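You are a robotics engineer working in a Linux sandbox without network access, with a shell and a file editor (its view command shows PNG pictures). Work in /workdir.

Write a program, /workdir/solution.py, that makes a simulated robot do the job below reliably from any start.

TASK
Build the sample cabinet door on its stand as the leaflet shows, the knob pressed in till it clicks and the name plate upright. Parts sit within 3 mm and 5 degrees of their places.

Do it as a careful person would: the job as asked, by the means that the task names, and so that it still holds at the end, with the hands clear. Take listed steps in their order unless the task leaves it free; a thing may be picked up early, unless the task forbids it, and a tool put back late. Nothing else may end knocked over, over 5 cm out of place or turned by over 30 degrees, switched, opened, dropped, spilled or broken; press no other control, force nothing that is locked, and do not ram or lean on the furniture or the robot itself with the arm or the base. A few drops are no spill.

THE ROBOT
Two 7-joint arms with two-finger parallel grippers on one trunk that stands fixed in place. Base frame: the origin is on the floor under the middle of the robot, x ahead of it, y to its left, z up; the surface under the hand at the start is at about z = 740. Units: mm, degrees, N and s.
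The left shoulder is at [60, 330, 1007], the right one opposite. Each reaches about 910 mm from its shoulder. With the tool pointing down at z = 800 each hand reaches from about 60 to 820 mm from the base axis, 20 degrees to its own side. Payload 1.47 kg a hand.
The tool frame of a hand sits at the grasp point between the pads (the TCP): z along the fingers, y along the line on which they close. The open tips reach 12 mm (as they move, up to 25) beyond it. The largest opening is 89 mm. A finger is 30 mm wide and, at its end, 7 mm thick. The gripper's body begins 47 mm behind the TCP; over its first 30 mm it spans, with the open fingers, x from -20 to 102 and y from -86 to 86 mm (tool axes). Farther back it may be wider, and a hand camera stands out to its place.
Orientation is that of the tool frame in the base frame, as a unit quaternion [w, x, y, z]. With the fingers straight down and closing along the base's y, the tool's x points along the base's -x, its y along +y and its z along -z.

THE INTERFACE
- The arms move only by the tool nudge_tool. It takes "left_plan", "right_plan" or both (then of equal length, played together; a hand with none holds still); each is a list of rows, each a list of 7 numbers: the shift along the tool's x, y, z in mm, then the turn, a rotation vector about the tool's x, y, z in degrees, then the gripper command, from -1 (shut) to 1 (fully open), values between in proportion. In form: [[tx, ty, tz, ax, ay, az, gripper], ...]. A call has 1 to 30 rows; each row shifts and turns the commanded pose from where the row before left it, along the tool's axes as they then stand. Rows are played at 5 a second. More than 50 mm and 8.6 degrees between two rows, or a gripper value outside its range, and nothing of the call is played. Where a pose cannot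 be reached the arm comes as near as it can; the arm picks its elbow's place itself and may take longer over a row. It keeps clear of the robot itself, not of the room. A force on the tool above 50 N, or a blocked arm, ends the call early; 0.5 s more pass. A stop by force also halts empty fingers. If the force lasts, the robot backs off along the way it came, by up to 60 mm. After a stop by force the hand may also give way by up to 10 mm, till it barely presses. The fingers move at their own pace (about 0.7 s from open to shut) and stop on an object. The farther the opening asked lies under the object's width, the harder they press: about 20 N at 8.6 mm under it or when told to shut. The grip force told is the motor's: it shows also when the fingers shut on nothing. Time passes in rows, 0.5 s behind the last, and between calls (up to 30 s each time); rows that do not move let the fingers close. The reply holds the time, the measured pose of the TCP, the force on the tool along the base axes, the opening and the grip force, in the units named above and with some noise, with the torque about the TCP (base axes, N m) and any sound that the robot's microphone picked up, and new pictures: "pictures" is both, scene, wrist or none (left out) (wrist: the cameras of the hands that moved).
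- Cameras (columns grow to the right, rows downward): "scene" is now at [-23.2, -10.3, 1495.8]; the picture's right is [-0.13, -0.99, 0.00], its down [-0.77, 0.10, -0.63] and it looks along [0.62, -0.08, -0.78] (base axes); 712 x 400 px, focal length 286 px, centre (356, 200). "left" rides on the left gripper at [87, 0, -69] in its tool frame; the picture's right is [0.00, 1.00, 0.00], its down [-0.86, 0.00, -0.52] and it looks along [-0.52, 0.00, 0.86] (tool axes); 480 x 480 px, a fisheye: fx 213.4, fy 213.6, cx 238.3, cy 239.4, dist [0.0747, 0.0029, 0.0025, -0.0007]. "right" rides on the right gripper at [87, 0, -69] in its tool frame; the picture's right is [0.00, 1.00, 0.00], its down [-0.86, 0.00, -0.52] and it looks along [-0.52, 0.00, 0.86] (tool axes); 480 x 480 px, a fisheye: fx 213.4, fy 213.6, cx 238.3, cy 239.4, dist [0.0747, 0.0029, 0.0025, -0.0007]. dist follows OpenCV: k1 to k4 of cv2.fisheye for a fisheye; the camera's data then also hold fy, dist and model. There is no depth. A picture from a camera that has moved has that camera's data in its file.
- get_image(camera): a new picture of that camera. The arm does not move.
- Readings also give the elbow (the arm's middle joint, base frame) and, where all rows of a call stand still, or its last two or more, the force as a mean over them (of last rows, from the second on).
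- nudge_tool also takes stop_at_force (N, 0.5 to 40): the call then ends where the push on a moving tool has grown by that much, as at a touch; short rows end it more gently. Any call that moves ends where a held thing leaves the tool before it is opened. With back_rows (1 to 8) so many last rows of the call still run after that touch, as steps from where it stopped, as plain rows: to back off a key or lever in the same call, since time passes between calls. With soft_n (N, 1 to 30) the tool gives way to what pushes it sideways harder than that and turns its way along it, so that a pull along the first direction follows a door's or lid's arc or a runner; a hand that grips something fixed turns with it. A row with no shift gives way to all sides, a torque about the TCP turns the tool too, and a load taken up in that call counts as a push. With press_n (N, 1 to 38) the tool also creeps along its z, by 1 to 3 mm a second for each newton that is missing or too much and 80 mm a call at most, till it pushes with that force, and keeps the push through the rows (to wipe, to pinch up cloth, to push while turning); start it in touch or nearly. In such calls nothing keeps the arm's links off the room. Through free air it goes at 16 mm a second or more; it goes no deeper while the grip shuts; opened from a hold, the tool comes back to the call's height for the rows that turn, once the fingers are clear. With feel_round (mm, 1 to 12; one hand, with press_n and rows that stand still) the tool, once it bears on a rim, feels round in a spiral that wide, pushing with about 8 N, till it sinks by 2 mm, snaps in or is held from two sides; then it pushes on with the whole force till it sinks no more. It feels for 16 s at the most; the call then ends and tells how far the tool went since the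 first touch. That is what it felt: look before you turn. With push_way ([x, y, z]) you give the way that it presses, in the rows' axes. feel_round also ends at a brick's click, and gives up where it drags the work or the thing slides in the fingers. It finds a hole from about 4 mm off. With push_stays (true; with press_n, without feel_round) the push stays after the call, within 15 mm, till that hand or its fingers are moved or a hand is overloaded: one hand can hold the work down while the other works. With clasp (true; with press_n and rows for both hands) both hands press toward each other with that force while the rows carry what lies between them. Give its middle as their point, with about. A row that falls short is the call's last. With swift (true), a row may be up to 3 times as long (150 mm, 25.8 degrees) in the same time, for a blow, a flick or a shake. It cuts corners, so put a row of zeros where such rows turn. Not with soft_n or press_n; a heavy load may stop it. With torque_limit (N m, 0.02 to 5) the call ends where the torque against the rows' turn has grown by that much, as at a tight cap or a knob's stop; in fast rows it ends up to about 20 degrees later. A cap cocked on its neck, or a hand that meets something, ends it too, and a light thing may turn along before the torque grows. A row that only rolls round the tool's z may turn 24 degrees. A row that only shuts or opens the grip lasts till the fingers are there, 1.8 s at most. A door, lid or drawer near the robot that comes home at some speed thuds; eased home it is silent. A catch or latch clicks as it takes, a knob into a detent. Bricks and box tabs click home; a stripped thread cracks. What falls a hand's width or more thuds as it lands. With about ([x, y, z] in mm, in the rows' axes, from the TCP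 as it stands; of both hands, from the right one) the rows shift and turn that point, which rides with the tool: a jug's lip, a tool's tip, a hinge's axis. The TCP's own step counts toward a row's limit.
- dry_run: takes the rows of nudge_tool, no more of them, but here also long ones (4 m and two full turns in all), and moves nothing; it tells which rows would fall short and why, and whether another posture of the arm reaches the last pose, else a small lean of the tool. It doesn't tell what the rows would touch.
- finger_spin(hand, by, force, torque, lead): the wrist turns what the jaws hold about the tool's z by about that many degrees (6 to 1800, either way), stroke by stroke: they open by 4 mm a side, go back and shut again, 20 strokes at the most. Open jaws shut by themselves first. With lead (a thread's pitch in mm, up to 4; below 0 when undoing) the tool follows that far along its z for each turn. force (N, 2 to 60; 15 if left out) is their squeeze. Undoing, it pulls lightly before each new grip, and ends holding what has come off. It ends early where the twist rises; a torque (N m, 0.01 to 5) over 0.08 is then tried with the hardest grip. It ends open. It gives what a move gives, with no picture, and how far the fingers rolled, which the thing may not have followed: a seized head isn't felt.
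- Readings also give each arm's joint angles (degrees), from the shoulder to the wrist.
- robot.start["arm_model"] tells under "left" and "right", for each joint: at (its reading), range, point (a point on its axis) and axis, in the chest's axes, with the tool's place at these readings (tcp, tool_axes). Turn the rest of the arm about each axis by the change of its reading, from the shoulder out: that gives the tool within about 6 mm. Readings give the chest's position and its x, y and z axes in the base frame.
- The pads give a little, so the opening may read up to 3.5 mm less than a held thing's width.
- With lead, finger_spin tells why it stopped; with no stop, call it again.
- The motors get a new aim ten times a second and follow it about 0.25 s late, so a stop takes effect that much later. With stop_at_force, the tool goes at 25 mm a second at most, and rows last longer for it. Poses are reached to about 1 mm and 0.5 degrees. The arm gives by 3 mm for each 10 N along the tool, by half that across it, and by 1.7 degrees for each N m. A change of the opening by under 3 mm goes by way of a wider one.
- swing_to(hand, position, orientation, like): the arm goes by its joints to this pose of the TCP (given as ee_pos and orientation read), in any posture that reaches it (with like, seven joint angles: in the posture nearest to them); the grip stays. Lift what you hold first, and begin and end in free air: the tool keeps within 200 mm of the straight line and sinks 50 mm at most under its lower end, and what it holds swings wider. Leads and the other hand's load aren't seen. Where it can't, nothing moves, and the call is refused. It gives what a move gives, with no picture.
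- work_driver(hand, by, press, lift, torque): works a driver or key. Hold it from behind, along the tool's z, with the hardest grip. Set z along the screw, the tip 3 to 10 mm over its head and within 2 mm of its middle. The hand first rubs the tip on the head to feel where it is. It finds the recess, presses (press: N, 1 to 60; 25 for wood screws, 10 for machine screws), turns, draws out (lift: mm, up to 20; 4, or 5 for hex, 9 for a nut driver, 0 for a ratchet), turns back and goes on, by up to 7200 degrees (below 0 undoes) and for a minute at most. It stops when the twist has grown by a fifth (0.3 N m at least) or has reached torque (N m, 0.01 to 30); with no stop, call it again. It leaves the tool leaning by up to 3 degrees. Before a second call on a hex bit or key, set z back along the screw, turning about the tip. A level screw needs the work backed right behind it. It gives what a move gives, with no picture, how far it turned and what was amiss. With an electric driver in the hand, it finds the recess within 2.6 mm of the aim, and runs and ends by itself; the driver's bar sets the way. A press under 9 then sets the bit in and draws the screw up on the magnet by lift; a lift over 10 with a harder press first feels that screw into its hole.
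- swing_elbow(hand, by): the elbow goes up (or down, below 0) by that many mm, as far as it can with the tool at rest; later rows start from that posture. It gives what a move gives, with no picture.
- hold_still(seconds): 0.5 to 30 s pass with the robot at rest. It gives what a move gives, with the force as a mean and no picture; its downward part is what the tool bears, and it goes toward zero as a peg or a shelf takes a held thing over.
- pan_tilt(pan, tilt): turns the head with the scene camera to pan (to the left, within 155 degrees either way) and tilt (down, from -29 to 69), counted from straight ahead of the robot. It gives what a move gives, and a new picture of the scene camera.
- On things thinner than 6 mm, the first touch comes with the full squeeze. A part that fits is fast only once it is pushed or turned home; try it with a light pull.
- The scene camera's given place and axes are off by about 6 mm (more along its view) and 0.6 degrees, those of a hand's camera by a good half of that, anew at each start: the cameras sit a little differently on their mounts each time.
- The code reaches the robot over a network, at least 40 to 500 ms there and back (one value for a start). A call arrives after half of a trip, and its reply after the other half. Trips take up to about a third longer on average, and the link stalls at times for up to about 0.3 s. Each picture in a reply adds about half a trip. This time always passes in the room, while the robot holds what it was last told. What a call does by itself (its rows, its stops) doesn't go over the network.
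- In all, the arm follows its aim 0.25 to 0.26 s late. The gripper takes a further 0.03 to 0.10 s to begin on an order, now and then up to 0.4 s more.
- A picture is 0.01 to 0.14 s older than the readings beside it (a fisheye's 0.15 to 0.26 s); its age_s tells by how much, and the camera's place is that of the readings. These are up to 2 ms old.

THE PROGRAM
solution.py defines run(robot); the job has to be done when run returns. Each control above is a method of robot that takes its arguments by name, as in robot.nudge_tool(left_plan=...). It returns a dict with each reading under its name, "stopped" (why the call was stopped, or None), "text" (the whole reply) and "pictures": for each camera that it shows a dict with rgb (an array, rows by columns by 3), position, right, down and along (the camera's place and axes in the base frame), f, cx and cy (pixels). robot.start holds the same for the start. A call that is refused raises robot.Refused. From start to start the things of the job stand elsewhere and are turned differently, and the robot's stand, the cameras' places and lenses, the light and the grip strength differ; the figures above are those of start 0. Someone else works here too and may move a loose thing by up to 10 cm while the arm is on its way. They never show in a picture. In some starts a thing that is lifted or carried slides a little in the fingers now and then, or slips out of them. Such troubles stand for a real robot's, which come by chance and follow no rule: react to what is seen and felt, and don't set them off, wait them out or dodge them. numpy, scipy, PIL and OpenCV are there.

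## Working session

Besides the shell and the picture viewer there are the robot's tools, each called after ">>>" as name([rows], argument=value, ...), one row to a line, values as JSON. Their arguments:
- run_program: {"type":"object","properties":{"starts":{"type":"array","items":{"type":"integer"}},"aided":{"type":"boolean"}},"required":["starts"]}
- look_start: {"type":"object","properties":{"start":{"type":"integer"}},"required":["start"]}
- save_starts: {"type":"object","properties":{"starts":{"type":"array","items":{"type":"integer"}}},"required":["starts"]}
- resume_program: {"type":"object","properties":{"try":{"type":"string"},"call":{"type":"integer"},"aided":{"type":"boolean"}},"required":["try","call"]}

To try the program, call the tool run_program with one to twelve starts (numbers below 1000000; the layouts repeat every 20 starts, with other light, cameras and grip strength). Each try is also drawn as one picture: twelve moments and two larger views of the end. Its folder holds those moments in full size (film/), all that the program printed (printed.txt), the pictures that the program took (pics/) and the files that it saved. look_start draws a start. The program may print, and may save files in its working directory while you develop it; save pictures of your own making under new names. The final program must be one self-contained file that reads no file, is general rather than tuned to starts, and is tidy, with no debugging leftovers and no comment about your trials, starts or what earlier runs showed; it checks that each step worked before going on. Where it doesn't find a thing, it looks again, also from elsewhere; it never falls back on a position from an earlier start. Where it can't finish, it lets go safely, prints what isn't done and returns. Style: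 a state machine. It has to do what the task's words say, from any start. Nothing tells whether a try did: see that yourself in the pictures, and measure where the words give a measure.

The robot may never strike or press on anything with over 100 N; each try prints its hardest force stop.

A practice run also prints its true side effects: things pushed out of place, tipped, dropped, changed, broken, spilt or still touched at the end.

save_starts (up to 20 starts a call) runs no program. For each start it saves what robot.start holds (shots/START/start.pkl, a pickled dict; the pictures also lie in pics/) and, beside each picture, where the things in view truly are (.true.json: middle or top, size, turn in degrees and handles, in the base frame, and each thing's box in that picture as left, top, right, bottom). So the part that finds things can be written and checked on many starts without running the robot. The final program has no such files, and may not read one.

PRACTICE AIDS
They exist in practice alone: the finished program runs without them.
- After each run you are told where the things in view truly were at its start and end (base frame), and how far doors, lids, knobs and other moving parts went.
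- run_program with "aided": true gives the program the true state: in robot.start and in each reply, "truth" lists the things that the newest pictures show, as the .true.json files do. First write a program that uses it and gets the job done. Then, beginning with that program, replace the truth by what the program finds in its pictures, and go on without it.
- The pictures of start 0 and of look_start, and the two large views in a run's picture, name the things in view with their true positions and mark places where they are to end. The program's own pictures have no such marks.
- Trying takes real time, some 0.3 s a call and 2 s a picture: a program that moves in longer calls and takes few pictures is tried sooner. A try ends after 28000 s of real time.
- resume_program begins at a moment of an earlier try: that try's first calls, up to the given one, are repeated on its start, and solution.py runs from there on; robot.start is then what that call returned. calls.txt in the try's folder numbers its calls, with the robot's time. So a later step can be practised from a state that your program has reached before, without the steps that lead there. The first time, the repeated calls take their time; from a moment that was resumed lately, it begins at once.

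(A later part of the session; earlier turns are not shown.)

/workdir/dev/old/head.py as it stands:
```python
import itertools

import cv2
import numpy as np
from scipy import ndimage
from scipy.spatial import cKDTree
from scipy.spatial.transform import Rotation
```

```bash
cd /workdir; ls -la dev; wc -l dev/*.py
```

```text
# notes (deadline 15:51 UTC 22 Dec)
Leaflet: 1 stand, 2 stiles (plain left, drilled right seen from front=slot side, grooves inward, hole near top), 3 lower rail groove up,
4 panel, 5 upper rail groove down, 6 crown, 7 knob from front (square peg), 8 name plate in slot in front.
Stand yaw truth -90 => slot toward robot; starts 5,7,9,12,19 reversed, 15 sideways. knob tilt 0 (on peg), 180 (start 12), 73 lying (11,14,19).
get_image reply has no readings. All 20 layouts were shown by save_starts (so no "new" layouts remain).
total 192
drwxr-xr-x 3 agent agent 4096 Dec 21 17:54 .
drwxr-xr-x 8 agent agent 4096 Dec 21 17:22 ..
-rw-r--r-- 1 agent agent 1234 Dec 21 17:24 a.txt
-rw-r--r-- 1 agent agent 2087 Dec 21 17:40 aid.py
-rw-r--r-- 1 agent agent 1218 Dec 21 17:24 b.txt
-rw-r--r-- 1 agent agent 2102 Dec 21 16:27 base.py
-rw-r--r-- 1 agent agent 2306 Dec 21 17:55 dv.py
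-rw-r--r-- 1 agent agent  858 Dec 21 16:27 e1.py
-rw-r--r-- 1 agent agent 1252 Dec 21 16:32 e2.py
-rw-r--r-- 1 agent agent 1692 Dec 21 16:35 e3.py
-rw-r--r-- 1 agent agent 2897 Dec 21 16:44 e4.py
-rw-r--r-- 1 agent agent 2317 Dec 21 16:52 e5.py
-rw-r--r-- 1 agent agent  542 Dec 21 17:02 e6.py
-rw-r--r-- 1 agent agent  276 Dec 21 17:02 e7.py
-rw-r--r-- 1 agent agent 6888 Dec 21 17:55 find.py
-rw-r--r-- 1 agent agent 4508 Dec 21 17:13 geo.py
-rw-r--r-- 1 agent agent  451 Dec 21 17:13 head.py
-rw-r--r-- 1 agent agent 9696 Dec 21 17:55 job.py
-rw-r--r-- 1 agent agent 5324 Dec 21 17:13 kin.py
-rw-r--r-- 1 agent agent  633 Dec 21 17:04 lay.py
-rw-r--r-- 1 agent agent  226 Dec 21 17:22 mk.sh
drwxr-xr-x 2 agent agent 4096 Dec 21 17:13 old
-rw-r--r-- 1 agent agent 8748 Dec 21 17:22 plan.py
-rw-r--r-- 1 agent agent 4277 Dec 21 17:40 rig.py
-rw-r--r-- 1 agent agent 8047 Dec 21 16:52 rig0.py
-rw-r--r-- 1 agent agent 6156 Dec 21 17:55 shapes.py
-rw-r--r-- 1 agent agent  267 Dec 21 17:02 t1.py
-rw-r--r-- 1 agent agent 1375 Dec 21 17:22 t2.py
-rw-r--r-- 1 agent agent 1084 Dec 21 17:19 t3.py
-rw-r--r-- 1 agent agent 1449 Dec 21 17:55 t4.py
-rw-r--r-- 1 agent agent 1417 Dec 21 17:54 t5.py
-rw-r--r-- 1 agent agent 1565 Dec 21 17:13 truth.py
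-rw-r--r-- 1 agent agent 1569 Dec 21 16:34 view.py
-rw-r--r-- 1 agent agent 7766 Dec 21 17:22 vision.py
-rw-r--r-- 1 agent agent   80 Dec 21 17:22 x1.py
-rw-r--r-- 1 agent agent  629 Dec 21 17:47 x2.py
-rw-r--r-- 1 agent agent 1060 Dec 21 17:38 x3.py
   37 dev/aid.py
   43 dev/base.py
   38 dev/dv.py
   20 dev/e1.py
   26 dev/e2.py
   39 dev/e3.py
   37 dev/e4.py
   33 dev/e5.py
   13 dev/e6.py
    5 dev/e7.py
  125 dev/find.py
  154 dev/geo.py
   15 dev/head.py
  230 dev/job.py
  104 dev/kin.py
   15 dev/lay.py
  180 dev/plan.py
   96 dev/rig.py
  104 dev/rig0.py
  119 dev/shapes.py
    7 dev/t1.py
   21 dev/t2.py
   15 dev/t3.py
   24 dev/t4.py
   25 dev/t5.py
   21 dev/truth.py
   30 dev/view.py
  156 dev/vision.py
    3 dev/x1.py
   12 dev/x2.py
   16 dev/x3.py
 1763 total
```

```bash
cd /workdir/dev; cat head.py geo.py shapes.py
```

```text
"""Builds the sample cabinet door on its stand.

The program keeps a model of the bench made of boxes. It finds the things in pictures,
plans every grasp and arm motion against that model, looks again before each grasp and
each joint, and makes the joints by touch.
"""
from collections import namedtuple

import cv2
import numpy as np
from scipy import ndimage
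from scipy.sparse.csgraph import dijkstra
from scipy.spatial.transform import Rotation


# ---------------------------------------------------------------- geometry

X, Y, Z = np.eye(3)


def vec(*a):
    return np.array(a, float)


def norm(v):
    return np.linalg.norm(v, axis=-1)


def unit(v):
    return v / (norm(v)[..., None] + 1e-12)


def rot(axis, deg=1.0):
    """Matrix of the rotation vector axis * deg, in degrees."""
    return cv2.Rodrigues(np.radians(np.asarray(axis, float) * deg))[0]


def rotvec(R):
    return Rotation.from_matrix(R).as_rotvec(degrees=True)


def spins(axis, deg):
    """Rotation matrices about one axis (or one axis each) for an array of angles."""
    return Rotation.from_rotvec(np.radians(deg)[:, None] * axis).as_matrix()


def turned(R, v):
    return (R @ v[..., None])[..., 0]


def back(R):
    return np.swapaxes(R, -1, -2)


def angle_about(axis, u, v):
    """The turn about axis that takes u toward v."""
    across = (u * v).sum(-1) - (axis * u).sum(-1) * (axis * v).sum(-1)
    return np.degrees(np.arctan2((axis * np.cross(u, v)).sum(-1), across))


def pose(p=(0, 0, 0), R=None):
    T = np.eye(4)
    T[:3, 3] = p
    if R is not None:
        T[:3, :3] = R
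    return T


def inv(T):
    return pose(-T[:3, :3].T @ T[:3, 3], T[:3, :3].T)


def apply(T, P):
    return P @ T[:3, :3].T + T[:3, 3]


def shifted(T, d):
    return pose(T[:3, 3] + d, T[:3, :3])


def pivot(point, axis, deg):
    """The motion that turns about an axis through a point."""
    R = rot(axis, deg)
    return pose(point - R @ point, R)


def flat_pose(x, y, z, yaw):
    return pose((x, y, z), rot(Z, yaw))


def yaw_of(T):
    return np.degrees(np.arctan2(T[1, 0], T[0, 0]))


def gap(A, B):
    """Distance (mm) and angle (degrees) between two poses."""
    c = (np.trace(A[:3, :3].T @ B[:3, :3]) - 1) / 2
    return norm(A[:3, 3] - B[:3, 3]), np.degrees(np.arccos(np.clip(c, -1, 1)))


def blend(A, B, t):
    turn = rotvec(A[:3, :3].T @ B[:3, :3])
    return pose(A[:3, 3] + t * (B[:3, 3] - A[:3, 3]), A[:3, :3] @ rot(turn, t))


def sweep(T, d, step=8.0):
    """The poses that T passes through on a shift by d."""
    return np.array([shifted(T, d * t) for t in np.linspace(0, 1, int(norm(d) / step) + 2)])


def tool_pose(p, z, x):
    """Tool frame at p with the fingers along z and the camera's side toward x."""
    z = unit(np.asarray(z, float))
    x = unit(x - z * (x @ z))
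    return pose(p, np.column_stack([x, np.cross(z, x), z]))


def downward(p, yaw, lean=0.0):
    """Tool pose with the fingers down; at yaw 0 the camera is on the robot's side."""
    return pose(p, rot(Z, yaw) @ rot(Y, 180 - lean))


def box(x0, x1, y0, y1, z0, z1):
    return np.array([[x0, y0, z0], [x1, y1, z1]], float)


def centred(sx, sy, z0, z1, x=0.0, y=0.0):
    return box(x - sx / 2, x + sx / 2, y - sy / 2, y + sy / 2, z0, z1)


def corners(b):
    return np.array([[b[i, 0], b[j, 1], b[k, 2]] for i in (0, 1) for j in (0, 1) for k in (0, 1)])


def solids(T, boxes):
    """Boxes at each of these poses, as rows: middle, three axes, half sizes."""
    T, boxes = np.reshape(T, (-1, 1, 4, 4)), np.reshape(boxes, (-1, 2, 3))
    out = np.empty((len(T), len(boxes), 5, 3))
    out[:, :, 0] = turned(T[..., :3, :3], boxes.mean(1)) + T[..., :3, 3]
    out[:, :, 1:4] = back(T[..., :3, :3])
    out[:, :, 4] = (boxes[:, 1] - boxes[:, 0]) / 2
    return out


def clearance(A, B, enough=40.0):
    """For each set of solids in A, its least gap from the solids B (by separating axes)."""
    least, each, A = np.full(len(A), enough), A.shape[1], A.reshape(-1, 5, 3)
    d = A[:, None, 0] - B[None, :, 0]
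    outside = np.maximum(np.abs(np.einsum('abk,bik->abi', d, B[:, 1:4], optimize=True)) - B[:, 4], 0)
    i, j = np.nonzero(norm(outside) - norm(A[:, 4])[:, None] < enough)
    a, b = A[i], B[j]
    mixed = np.cross(a[:, 1:4, None], b[:, None, 1:4]).reshape(-1, 9, 3)
    axes = np.hstack([a[:, 1:4], b[:, 1:4], unit(mixed + 1e-6 * a[:, 1:2])])
    extent = sum((np.abs(axes @ back(s[:, 1:4])) * s[:, 4:]).sum(2) for s in (a, b))
    np.minimum.at(least, i // each, (np.abs(turned(axes, d[i, j])) - extent).max(1))
    return least


def unhidden(eye, P, blocks):
    """Which points can be seen from the eye past these solids."""
    clear = np.ones(len(P), bool)
    for s in blocks:
        origin, D = s[1:4] @ (eye - s[0]), (P - eye) @ s[1:4].T + 1e-9
        t0, t1 = (-s[4] - origin) / D, (s[4] - origin) / D
        near, far = np.minimum(t0, t1).max(1), np.maximum(t0, t1).min(1)
        clear &= (near > far) | (far < 0) | (near > 1)
    return clear


# ---------------------------------------------------------------- the kit

TABLE = 740.0

# Colours as logarithms against the table's: brightness, red over blue, green over both. Middles, then spreads.
BROWN, WOOD, PAINT, BLACK, BRASS = range(5)
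TONES = np.array([[(-0.25, 0.62, -0.035), (0.35, 0.14, 0.025)], [(0.05, 0.73, 0.04), (0.35, 0.12, 0.02)],
                  [(0.65, 0.36, 0.0), (0.4, 0.11, 0.025)], [(-1.8, 0.15, 0.0), (0.8, 0.4, 0.1)],
                  [(0.0, 1.5, 0.2), (0.8, 0.55, 0.15)]], np.float32)

# Where a thing may be gripped: the point between the pads, the axis they close on, the
# width there, how far the tips go past that point, and how unwelcome that grip is.
Handle = namedtuple('Handle', 'point axis width beyond cost')


def outline(b, z):
    """The four edges of a box at height z."""
    c = [(b[0, 0], b[0, 1], z), (b[1, 0], b[0, 1], z), (b[1, 0], b[1, 1], z), (b[0, 0], b[1, 1], z)]
    return [(c[i], c[(i + 1) % 4]) for i in range(4)]


def rim(sx, sy, z, x=0.0, y=0.0):
    return outline(centred(sx, sy, z, z, x, y), z)


def posts(b):
    """The four upright edges of a box."""
    return [(a, (a[0], a[1], b[1, 2])) for a, _ in outline(b, b[0, 2])]


def wire(b):
    return outline(b, b[0, 2]) + outline(b, b[1, 2]) + posts(b)


class Shape:
    """A thing in its own frame: its boxes and their tones, the edges that show, its handles and symmetries."""

    def __init__(self, name, tones, boxes, lines, handles=(), turns=(), step=3.0):
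        self.name, self.tones, self.boxes, self.lines = name, tones, np.array(boxes), np.array(lines, float)
        self.handles, self.turns = handles, [np.eye(4), *turns]
        points, ways = [], []
        for a, b in self.lines:
            length = norm(b - a)
            n, inset = max(2, int(length / step)), min(0.3, 1.5 / length)
            points.append(a + np.linspace(inset, 1 - inset, n)[:, None] * (b - a))
            ways.append(np.tile((b - a) / length, (n, 1)))
        self.points, self.ways = np.vstack(points), np.vstack(ways)
        self.corners = np.vstack([corners(b) for b in self.boxes])
        self.middle = (self.corners.min(0) + self.corners.max(0)) / 2

    def resting(self, R):
        """The pose, turned by R, in which the shape rests on the table with its middle over the origin."""
        x, y, _ = R @ self.middle
        return pose((-x, -y, TABLE - (self.corners @ R[2]).min()), R)

    def joined(self, other, seat):
        """This shape with another one set squarely into it."""
        boxes = [*self.boxes, *np.sort(apply(seat, other.boxes), axis=1)]
        return Shape(self.name, self.tones + other.tones, boxes, [*self.lines, *apply(seat, other.lines)])


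def stile_shape(name, side, turns):
    """side: -1 if the groove is at -x, which is the drilled stile."""
    b = centred(38, 19, 0, 212)
    lines = wire(b) + [((19 * side, y, 0), (19 * side, y, 212)) for y in (-3.2, 3.2)]
    handles = [Handle(vec(0, 0, z), axis, width, 12, cost + extra)
               for z, cost in ((187, 0), (150, 1), (106, 1), (25, 3)) for axis, width, extra in ((Y, 19, 0), (X, 38, 1.5))]
    return Shape(name, [PAINT], [b], lines, handles, turns)


HALF_TURN = pose(R=rot(Z, 180))
MORTISE, SLOT = 76.0, -42.0
STAND = Shape('stand', [BROWN], [centred(240, 130, 0, 32)],
              rim(240, 130, 32) + rim(70.4, 4.4, 32, 0, SLOT) + rim(38, 19, 32, -MORTISE, 10) + rim(38, 19, 32, MORTISE, 10))
PLAIN = stile_shape('plain stile', 1, [pivot(vec(0, 0, 106), X, 180)])
DRILLED = stile_shape('drilled stile', -1, [])
RAIL = Shape('rail', [PAINT, WOOD], [centred(114, 19, 0, 38), centred(130, 6, 0, 29)], wire(centred(114, 19, 0, 38)),
             [Handle(vec(x, 0, 19), Y, 19, 3, abs(x) / 15) for x in (0, -20, 20, -38, 38)], [HALF_TURN])
PANEL = Shape('panel', [PAINT], [centred(130, 6, 0, 132)], wire(centred(130, 6, 0, 132)),
              [Handle(vec(x, 0, 117), Y, 6, 13, abs(x) / 20) for x in (0, -25, 25)], [HALF_TURN])
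CROWN = Shape('crown', [PAINT] * 2, [centred(217, 45, 16, 23), centred(200, 28, 0, 16)], rim(217, 45, 23),
              [Handle(vec(x, 0, 18), Y, 45, 11, abs(x) / 20) for x in (0, -35, 35)], [HALF_TURN])
PLATE = Shape('name plate', [BRASS], [centred(70, 4, 0, 50)], wire(centred(70, 4, 0, 50)), [Handle(vec(0, 0, 41), X, 70, 10, 0)])
KNOB = Shape('knob', [BLACK] * 3, [centred(26, 26, 28, 37), centred(15, 15, 10, 13), centred(7, 7, 0, 28)],
             wire(centred(26, 26, 28, 37)) + posts(centred(6.4, 6.4, 0, 10)),
             [Handle(vec(0, 0, 34), axis, 26, 8, 0) for axis in (X, Y)],
             [pose(R=rot(Z, a)) for a in (90, 180, 270)], step=1.5)
STILE_HOLDER = Shape('stile holder', [WOOD], [centred(130, 170, 0, 30)], rim(130, 170, 30))
PANEL_HOLDER = Shape('panel holder', [WOOD], [centred(148, 130, 0, 28)], rim(148, 130, 28))
LEAFLET = Shape('leaflet', [PAINT], [box(-212, 212, 0, 12, 0, 300)], [e for e in wire(box(-210, 210, 0, 0, 0, 297)) if e[0] != e[1]], step=6.0)

# One joint: the part, its seat in the stand's frame (x to the viewer's right, y to the back), the way
# it goes in, how far it goes from first contact, and how much of that it may slide by itself.
Step = namedtuple('Step', 'part seat way travel slide')

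STEPS = [Step('plain stile', pose((-MORTISE, 10, 10)), -Z, 22, 0),
         Step('drilled stile', pose((MORTISE, 10, 10)), -Z, 22, 0),
         Step('lower rail', pose((0, 10, 32)), -Z, 190, 130),
         Step('panel', pose((0, 10, 61)), -Z, 161, 0),
         Step('upper rail', pose((0, 10, 222), rot(X, 180)), -Z, 38, 0),
         Step('crown', pose((0, 10, 214)), -Z, 8, 0),
         Step('knob', pose((MORTISE + 4.5, 10.5, 177.5), rot(X, 90)), Y, 10, 0),
         Step('name plate', pose((0, SLOT, 10)), -Z, 22, 0)]


class Body:
    """A shape at a pose: in the base frame, or in the frame of the hand that holds it."""

    def __init__(self, shape, T, hand=None):
        self.shape, self.T, self.hand = shape, T, hand
        self.support, self.seen = 0.0, 0.0

    def placed(self, tools):
        return tools[self.hand] @ self.T if self.hand else self.T

    def solids(self, tools):
        return solids(self.placed(tools), self.shape.boxes)[0]
```

```bash
cd /workdir/dev; cat kin.py plan.py
```

```text
# ---------------------------------------------------------------- hand and arm

HANDS = ('left', 'right')
WIDEST = 89.0
HAND_BOXES = [box(-22, 30, -53, 53, -80, -47), box(-38, 38, -56, 56, -160, -77), box(20, 108, -22, 22, -105, -47),
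              box(20, 80, -12, 12, -135, -100), box(-42, 42, -42, 42, -195, -160)]


def tip_reach(opening):
    """How far the finger tips reach beyond the TCP."""
    return np.sqrt(55.0 ** 2 - (opening / 2 - 8.9) ** 2) - 30.0


def finger_boxes(opening):
    """Pads, ribs and links of both fingers, in the tool frame."""
    w, t = opening / 2, tip_reach(opening)
    one = [box(-15, 15, w, w + 7, t - 38, t), box(-8, 8, w, w + 15, t - 38, t - 14),
           box(-20, 20, w + 1, w + 23, t - 52, t - 33), box(-20, 20, w * 0.7, w + 42, -60, t - 46)]
    return one + [np.sort(b * (1, -1, 1), axis=0) for b in one]


def hand_boxes(opening):
    return finger_boxes(opening) + HAND_BOXES


class Chain:
    """One arm's joints and links. Its model is kept as it stands with all joints at zero."""

    def __init__(self, model, chest):
        self.limits = np.array(model['range'], float)
        M, points, axes = chest, [], []
        for at, point, axis in zip(model['at'], np.array(model['point']), unit(np.array(model['axis']))):
            points.append(apply(M, point))
            axes.append(M[:3, :3] @ axis)
            M = M @ pivot(point, axis, -at)
        self.points, self.axes = np.array(points), np.array(axes)
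        self.tool = M @ pose(model['tcp'], np.array(model['tool_axes']).T)
        self.side = np.sign(self.points[0, 1])
        shoulder, elbow, wrist = self.points[[0, 3, 4]]
        self.links = {2: [shoulder + box(-60, 60, -60, 60, -60, 230), elbow + box(-90, 60, -95, 95, -70, 60)],
                      3: [elbow + box(-130, 0, -70, 70, -20, 130), wrist + box(-50, 50, -50, 50, -220, -100)],
                      4: [wrist + box(-48, 48, -85, 85, -110, 45)],
                      5: [wrist + box(-120, 0, -48, 48, -65, 60)]}

    def forward(self, Q):
        """Tool poses and the links' solids for rows of joint angles."""
        Q = np.reshape(Q, (-1, 7))
        M, links = np.eye(4), []
        for k, (point, axis) in enumerate(zip(self.points, self.axes)):
            step = np.tile(np.eye(4), (len(Q), 1, 1))
            step[:, :3, :3] = spins(axis, Q[:, k])
            step[:, :3, 3] = point - step[:, :3, :3] @ point
            M = M @ step
            if k in self.links:
                links.append(solids(M, self.links[k]))
        return M @ self.tool, np.hstack(links)

    def postures(self, T):
        """The joint angles that reach T, found by stepping through the last joint, and their costs."""
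        a, (shoulder, elbow, wrist, flange) = self.axes, self.points[[0, 3, 4, 6]]
        G = T @ inv(self.tool)
        q7 = np.arange(-168.0, 169.0, 3.0)
        R7 = spins(a[6], -q7)
        W = apply(G, turned(R7, wrist - flange) + flange)
        upper, fore = elbow - shoulder, wrist - elbow
        lu, lf, reach = norm(upper), norm(fore), norm(W - shoulder)
        ok = (reach < lu + lf - 8) & (reach > 150)
        if not ok.any():
            return np.zeros((0, 7)), np.zeros(0)
        q7, Rw, W, reach = q7[ok], G[:3, :3] @ R7[ok], W[ok], reach[ok]
        bend = np.degrees(np.arccos((reach ** 2 - lu ** 2 - lf ** 2) / (2 * lu * lf)))
        q4 = (angle_about(a[3], fore, upper) + bend + 90) % 360 - 90
        R4 = spins(a[3], q4)
        have, want = unit(upper + turned(R4, fore)), unit(W - shoulder)
        hinge = unit(np.cross(have, want))
        Ra = spins(hinge, angle_about(hinge, have, want))
        roll, pitch = turned(Ra @ R4, a[4]), turned(Rw, a[5])
        C = (roll * want).sum(1) * (pitch * want).sum(1)
        A, B = (roll * pitch).sum(1) - C, (np.cross(want, roll) * pitch).sum(1)
        ratio = -C / (np.hypot(A, B) + 1e-9)
        found = []
        for way in (1, -1):
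            Rs = spins(want, np.degrees(np.arctan2(B, A) + way * np.arccos(np.clip(ratio, -1, 1)))) @ Ra
            M = back(Rs @ R4) @ Rw
            q5, q6 = angle_about(a[4], a[5], turned(M, a[5])), angle_about(a[5], turned(back(M), a[4]), a[4])
            lean = turned(Rs, a[2])
            for flip in (1, -1):
                q2 = flip * np.degrees(np.arccos(np.clip(lean @ a[2], -1, 1)))
                R2 = spins(a[1], q2)
                q1 = angle_about(a[0], turned(R2, a[2]), lean)
                q3 = angle_about(a[2], a[1], turned(back(spins(a[0], q1) @ R2) @ Rs, a[1]))
                rows = np.column_stack([q1, q2, q3, q4, q5, q6, q7, shoulder + turned(Rs, upper), reach])
                found.append(rows[np.abs(ratio) < 1])
        found = np.vstack(found)
        room = np.minimum(found[:, :7] - self.limits[:, 0], self.limits[:, 1] - found[:, :7])
        ok = (room.min(1) > 6) & (found[:, 9] > shoulder[2] - 60)
        q, E, reach, room = found[ok, :7], found[ok, 7:10], found[ok, 10], room[ok]
        cost = (np.maximum(0, 1 - room / 35) ** 2).sum(1) * 3
        cost += ((shoulder[2] + lu - E[:, 2]) / 150) ** 2 + (np.maximum(0, 400 - self.side * E[:, 1]) / 150) ** 2
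        cost += np.minimum((np.maximum(0, q[:, 1] + 25) / 25) ** 2, 2.0)
        cost += (np.maximum(0, reach - 600) / 30) ** 2 + (q[:, 4] / 90) ** 2 + (np.abs(q[:, 2]) > 120) * 2.0
        return q, cost


# ---------------------------------------------------------------- planning

# The table, the camera's mast and the feet of the two arms.
FIXTURES = solids(np.eye(4), [box(-300, 1200, -1500, 1500, TABLE - 100, TABLE), box(-300, 0, -80, 80, TABLE, 1600),
                              centred(130, 130, TABLE, 1000, 60, 330), centred(130, 130, TABLE, 1000, 60, -330)])[0]
BACK_OFF, LIFT, HOVER = 60.0, 45.0, 25.0

# A way to hold a part: the tool's pose in the part's frame and the width between the pads.
Grasp = namedtuple('Grasp', 'hand G width cost')
# A pick: its cost, the opening with which the hand comes in, and its stretch.
Pick = namedtuple('Pick', 'cost opening stretch')
# A stretch of straight moves: its cost, the posture to begin it in, and the tool's pose there.
Stretch = namedtuple('Stretch', 'cost q T')
# How a part gets to a goal: the grasp, the part's pose there, and how far short of it the hand lets go.
Delivery = namedtuple('Delivery', 'cost grasp goal short stretch')


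def slack(width):
    """The opening with which the hand lets go of a thing of this width."""
    return min(WIDEST, width + 14)


def grasps(shape):
    """Each hand on each handle, coming from every side, either way round."""
    for handle in shape.handles:
        first = -X if handle.axis[2] else -Z
        for angle in range(0, 360, 15):
            z = rot(handle.axis, angle) @ first
            tcp = handle.point + z * (handle.beyond - tip_reach(handle.width))
            for side in (1, -1):
                for hand in HANDS:
                    yield Grasp(hand, tool_pose(tcp, z, side * np.cross(handle.axis, z)), handle.width, handle.cost)


def lean_cost(T):
    """Fingers that point down are liked best."""
    lean = np.degrees(np.arccos(np.clip(-T[2, 2], -1, 1)))
    return lean / 25 if lean < 105 else np.inf


class Planner:
    """Finds grasps, postures and routes that keep hands, arms and loads clear of the bodies."""

    def __init__(self, chains, bodies):
        self.chains, self.bodies = chains, bodies
        self.random = np.random.default_rng(0)

    def obstacles(self, *without):
        """The fixtures and all that no hand holds."""
        return np.vstack([FIXTURES] + [b.solids({}) for b in self.bodies.values() if not b.hand and b not in without])

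    def stretch(self, hand, poses, obstacles):
        """The best posture at the first pose from which the arm can pass through them all."""
        chain, later = self.chains[hand], None
        for T in poses[::-1]:
            Q, cost = chain.postures(T)
            if later is not None and len(Q):
                allowed = 25 + gap(T, later[2])[0] / 5
                change = np.abs(Q[:, None] - later[0]).max(2)
                cost = cost + np.where(change < allowed, later[1] + change / 40, np.inf).min(1)
            Q, cost = Q[np.isfinite(cost)], cost[np.isfinite(cost)]
            if not len(Q):
                return None
            room = clearance(chain.forward(Q)[1][:, 2:], obstacles)
            if room.max() < 6:
                return None
            later = Q[room >= 6], (cost + (40 - room) / 20)[room >= 6], T
        best = later[1].argmin()
        return Stretch(later[1][best] / len(poses), later[0][best], poses[0])

    def pick(self, body, grasp):
        """The way in to this grasp and up with the body, if there is one."""
        T = body.T @ grasp.G
        if not np.isfinite(lean_cost(T)):
            return None
        everything = self.obstacles()
        way_in, way_up = sweep(T, -BACK_OFF * T[:3, 2]), sweep(T, LIFT * Z)
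        shut = clearance(solids(way_up, hand_boxes(grasp.width)), self.obstacles(body)).min()
        for spare, extra in ((26, 0), (16, 0), (9, 1)):
            opening = min(WIDEST, grasp.width + spare)
            room = min(shut, clearance(solids(way_in, hand_boxes(opening)), everything).min())
            if room >= 3:
                found = self.stretch(grasp.hand, [way_in[-1], T, way_up[-1]], everything)
                return found and Pick(found.cost + lean_cost(T) + max(0, 10 - room) / 4 + extra, opening, found)
        return None

    def place(self, body, grasp, goal, way, travel, slide):
        """The delivery of a body, held so, to a goal that it enters along way."""
        T = goal @ grasp.G
        if not np.isfinite(lean_cost(T)):
            return None
        obstacles, boxes = self.obstacles(body), hand_boxes(slack(grasp.width))
        way_in = sweep(T, -(travel + HOVER) * way, 4.0)[::-1]
        free = np.minimum.accumulate(clearance(solids(way_in, boxes), obstacles)) >= 3
        if not free[0]:
            return None
        end = way_in[free][-1]
        short = gap(end, T)[0]
        if short > slide + 0.01:
            return None
        way_out = sweep(end, -(BACK_OFF + max(0, travel - short - 60)) * T[:3, 2])
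        room = clearance(solids(np.vstack([way_in[free], way_out]), boxes), obstacles).min()
        found = room >= 2.5 and self.stretch(grasp.hand, [way_in[0], end, way_out[-1]], obstacles)
        if not found:
            return None
        cost = found.cost + lean_cost(T) + (max(0, 10 - room) / 4 if not short else short / 30)
        return Delivery(cost, grasp, goal, short, found)

    def direct(self, body, goals, way, travel, slide, barred=()):
        """The best pick and delivery that one grasp serves. goals: (pose, cost)."""
        options = [(g.cost + extra + lean_cost(body.T @ g.G) + lean_cost(goal @ g.G), g, goal, extra)
                   for g in grasps(body.shape) for goal, extra in goals]
        best, picks = (np.inf, None, None), {}
        for least, grasp, goal, extra in sorted(options, key=lambda o: o[0]):
            if least + 1.0 >= best[0]:
                break
            if any(grasp.hand == b.hand and gap(grasp.G, b.G)[1] < 20 for b in barred):
                continue
            if id(grasp) not in picks:
                picks[id(grasp)] = self.pick(body, grasp)
            pick = picks[id(grasp)]
            delivery = pick and self.place(body, grasp, goal, way, travel, slide)
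            if delivery and grasp.cost + extra + pick.cost + delivery.cost < best[0]:
                best = grasp.cost + extra + pick.cost + delivery.cost, pick, delivery
        return best

    def route(self, hand, start, end, boxes, load, obstacles):
        """Postures that lead from start to end by straight joint moves, or None."""
        chain = self.chains[hand]

        def room(Q):
            tools, links = chain.forward(Q)
            parts = [links[:, 2:], solids(tools, boxes)] + ([solids(tools @ load.T, load.shape.boxes)] if load else [])
            return clearance(np.hstack(parts), obstacles, 25.0), tools[:, :3, 3]

        ends, places = room([start, end])

        def free(Q):
            have, at = room(Q)
            need = np.minimum(ends - 1, 0.7 * ends) + 0.08 * norm(at[:, None] - places)
            return have >= np.minimum(need.min(1), 22)

        nodes, barred, passed = [start, end], set(), set()
        for noise in (0, 0, 0, 12, 25, 40):
            Q = np.array(nodes)
            length = np.abs((Q[:, None] - Q) * vec(1, 1, 1, 1, 0.6, 0.6, 0.4)).sum(2) + 25
            for i, j in barred:
                length[i, j] = length[j, i] = 0
            for _ in range(150):
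                before = dijkstra(length, indices=1, return_predecessors=True)[1]
                if before[0] < 0:
                    break
                path = [0]
                while path[-1] != 1:
                    path.append(before[path[-1]])
                for i, j in set(zip(path, path[1:])) - passed:
                    if not free(np.linspace(Q[i], Q[j], int(np.abs(Q[i] - Q[j]).max() / 1.5) + 3)).all():
                        barred.add((i, j))
                        length[i, j] = length[j, i] = 0
                        break
                    passed.add((i, j))
                else:
                    return Q[path]
            more = self.waypoints(chain, start, end, noise)
            nodes += list(more[free(more)])
        return None

    def waypoints(self, chain, start, end, noise):
        """Random postures above and beside the straight way from start to end."""
        found = []
        for t in np.clip(self.random.uniform(-0.4, 1.4, 24), 0, 1):
            q = start + t * (end - start)
            offset = self.random.normal(0, 70, 3) * self.random.uniform(0, 2) + Z * self.random.uniform(0, 200)
            Q, cost = chain.postures(shifted(chain.forward(q)[0][0], offset))
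            if len(Q):
                q = Q[(np.abs(Q - q).max(1) + 3 * cost).argmin()]
            found.append(q + self.random.normal(0, 1, 7) * noise)
        return np.clip(found, chain.limits[:, 0] + 6, chain.limits[:, 1] - 6)
```

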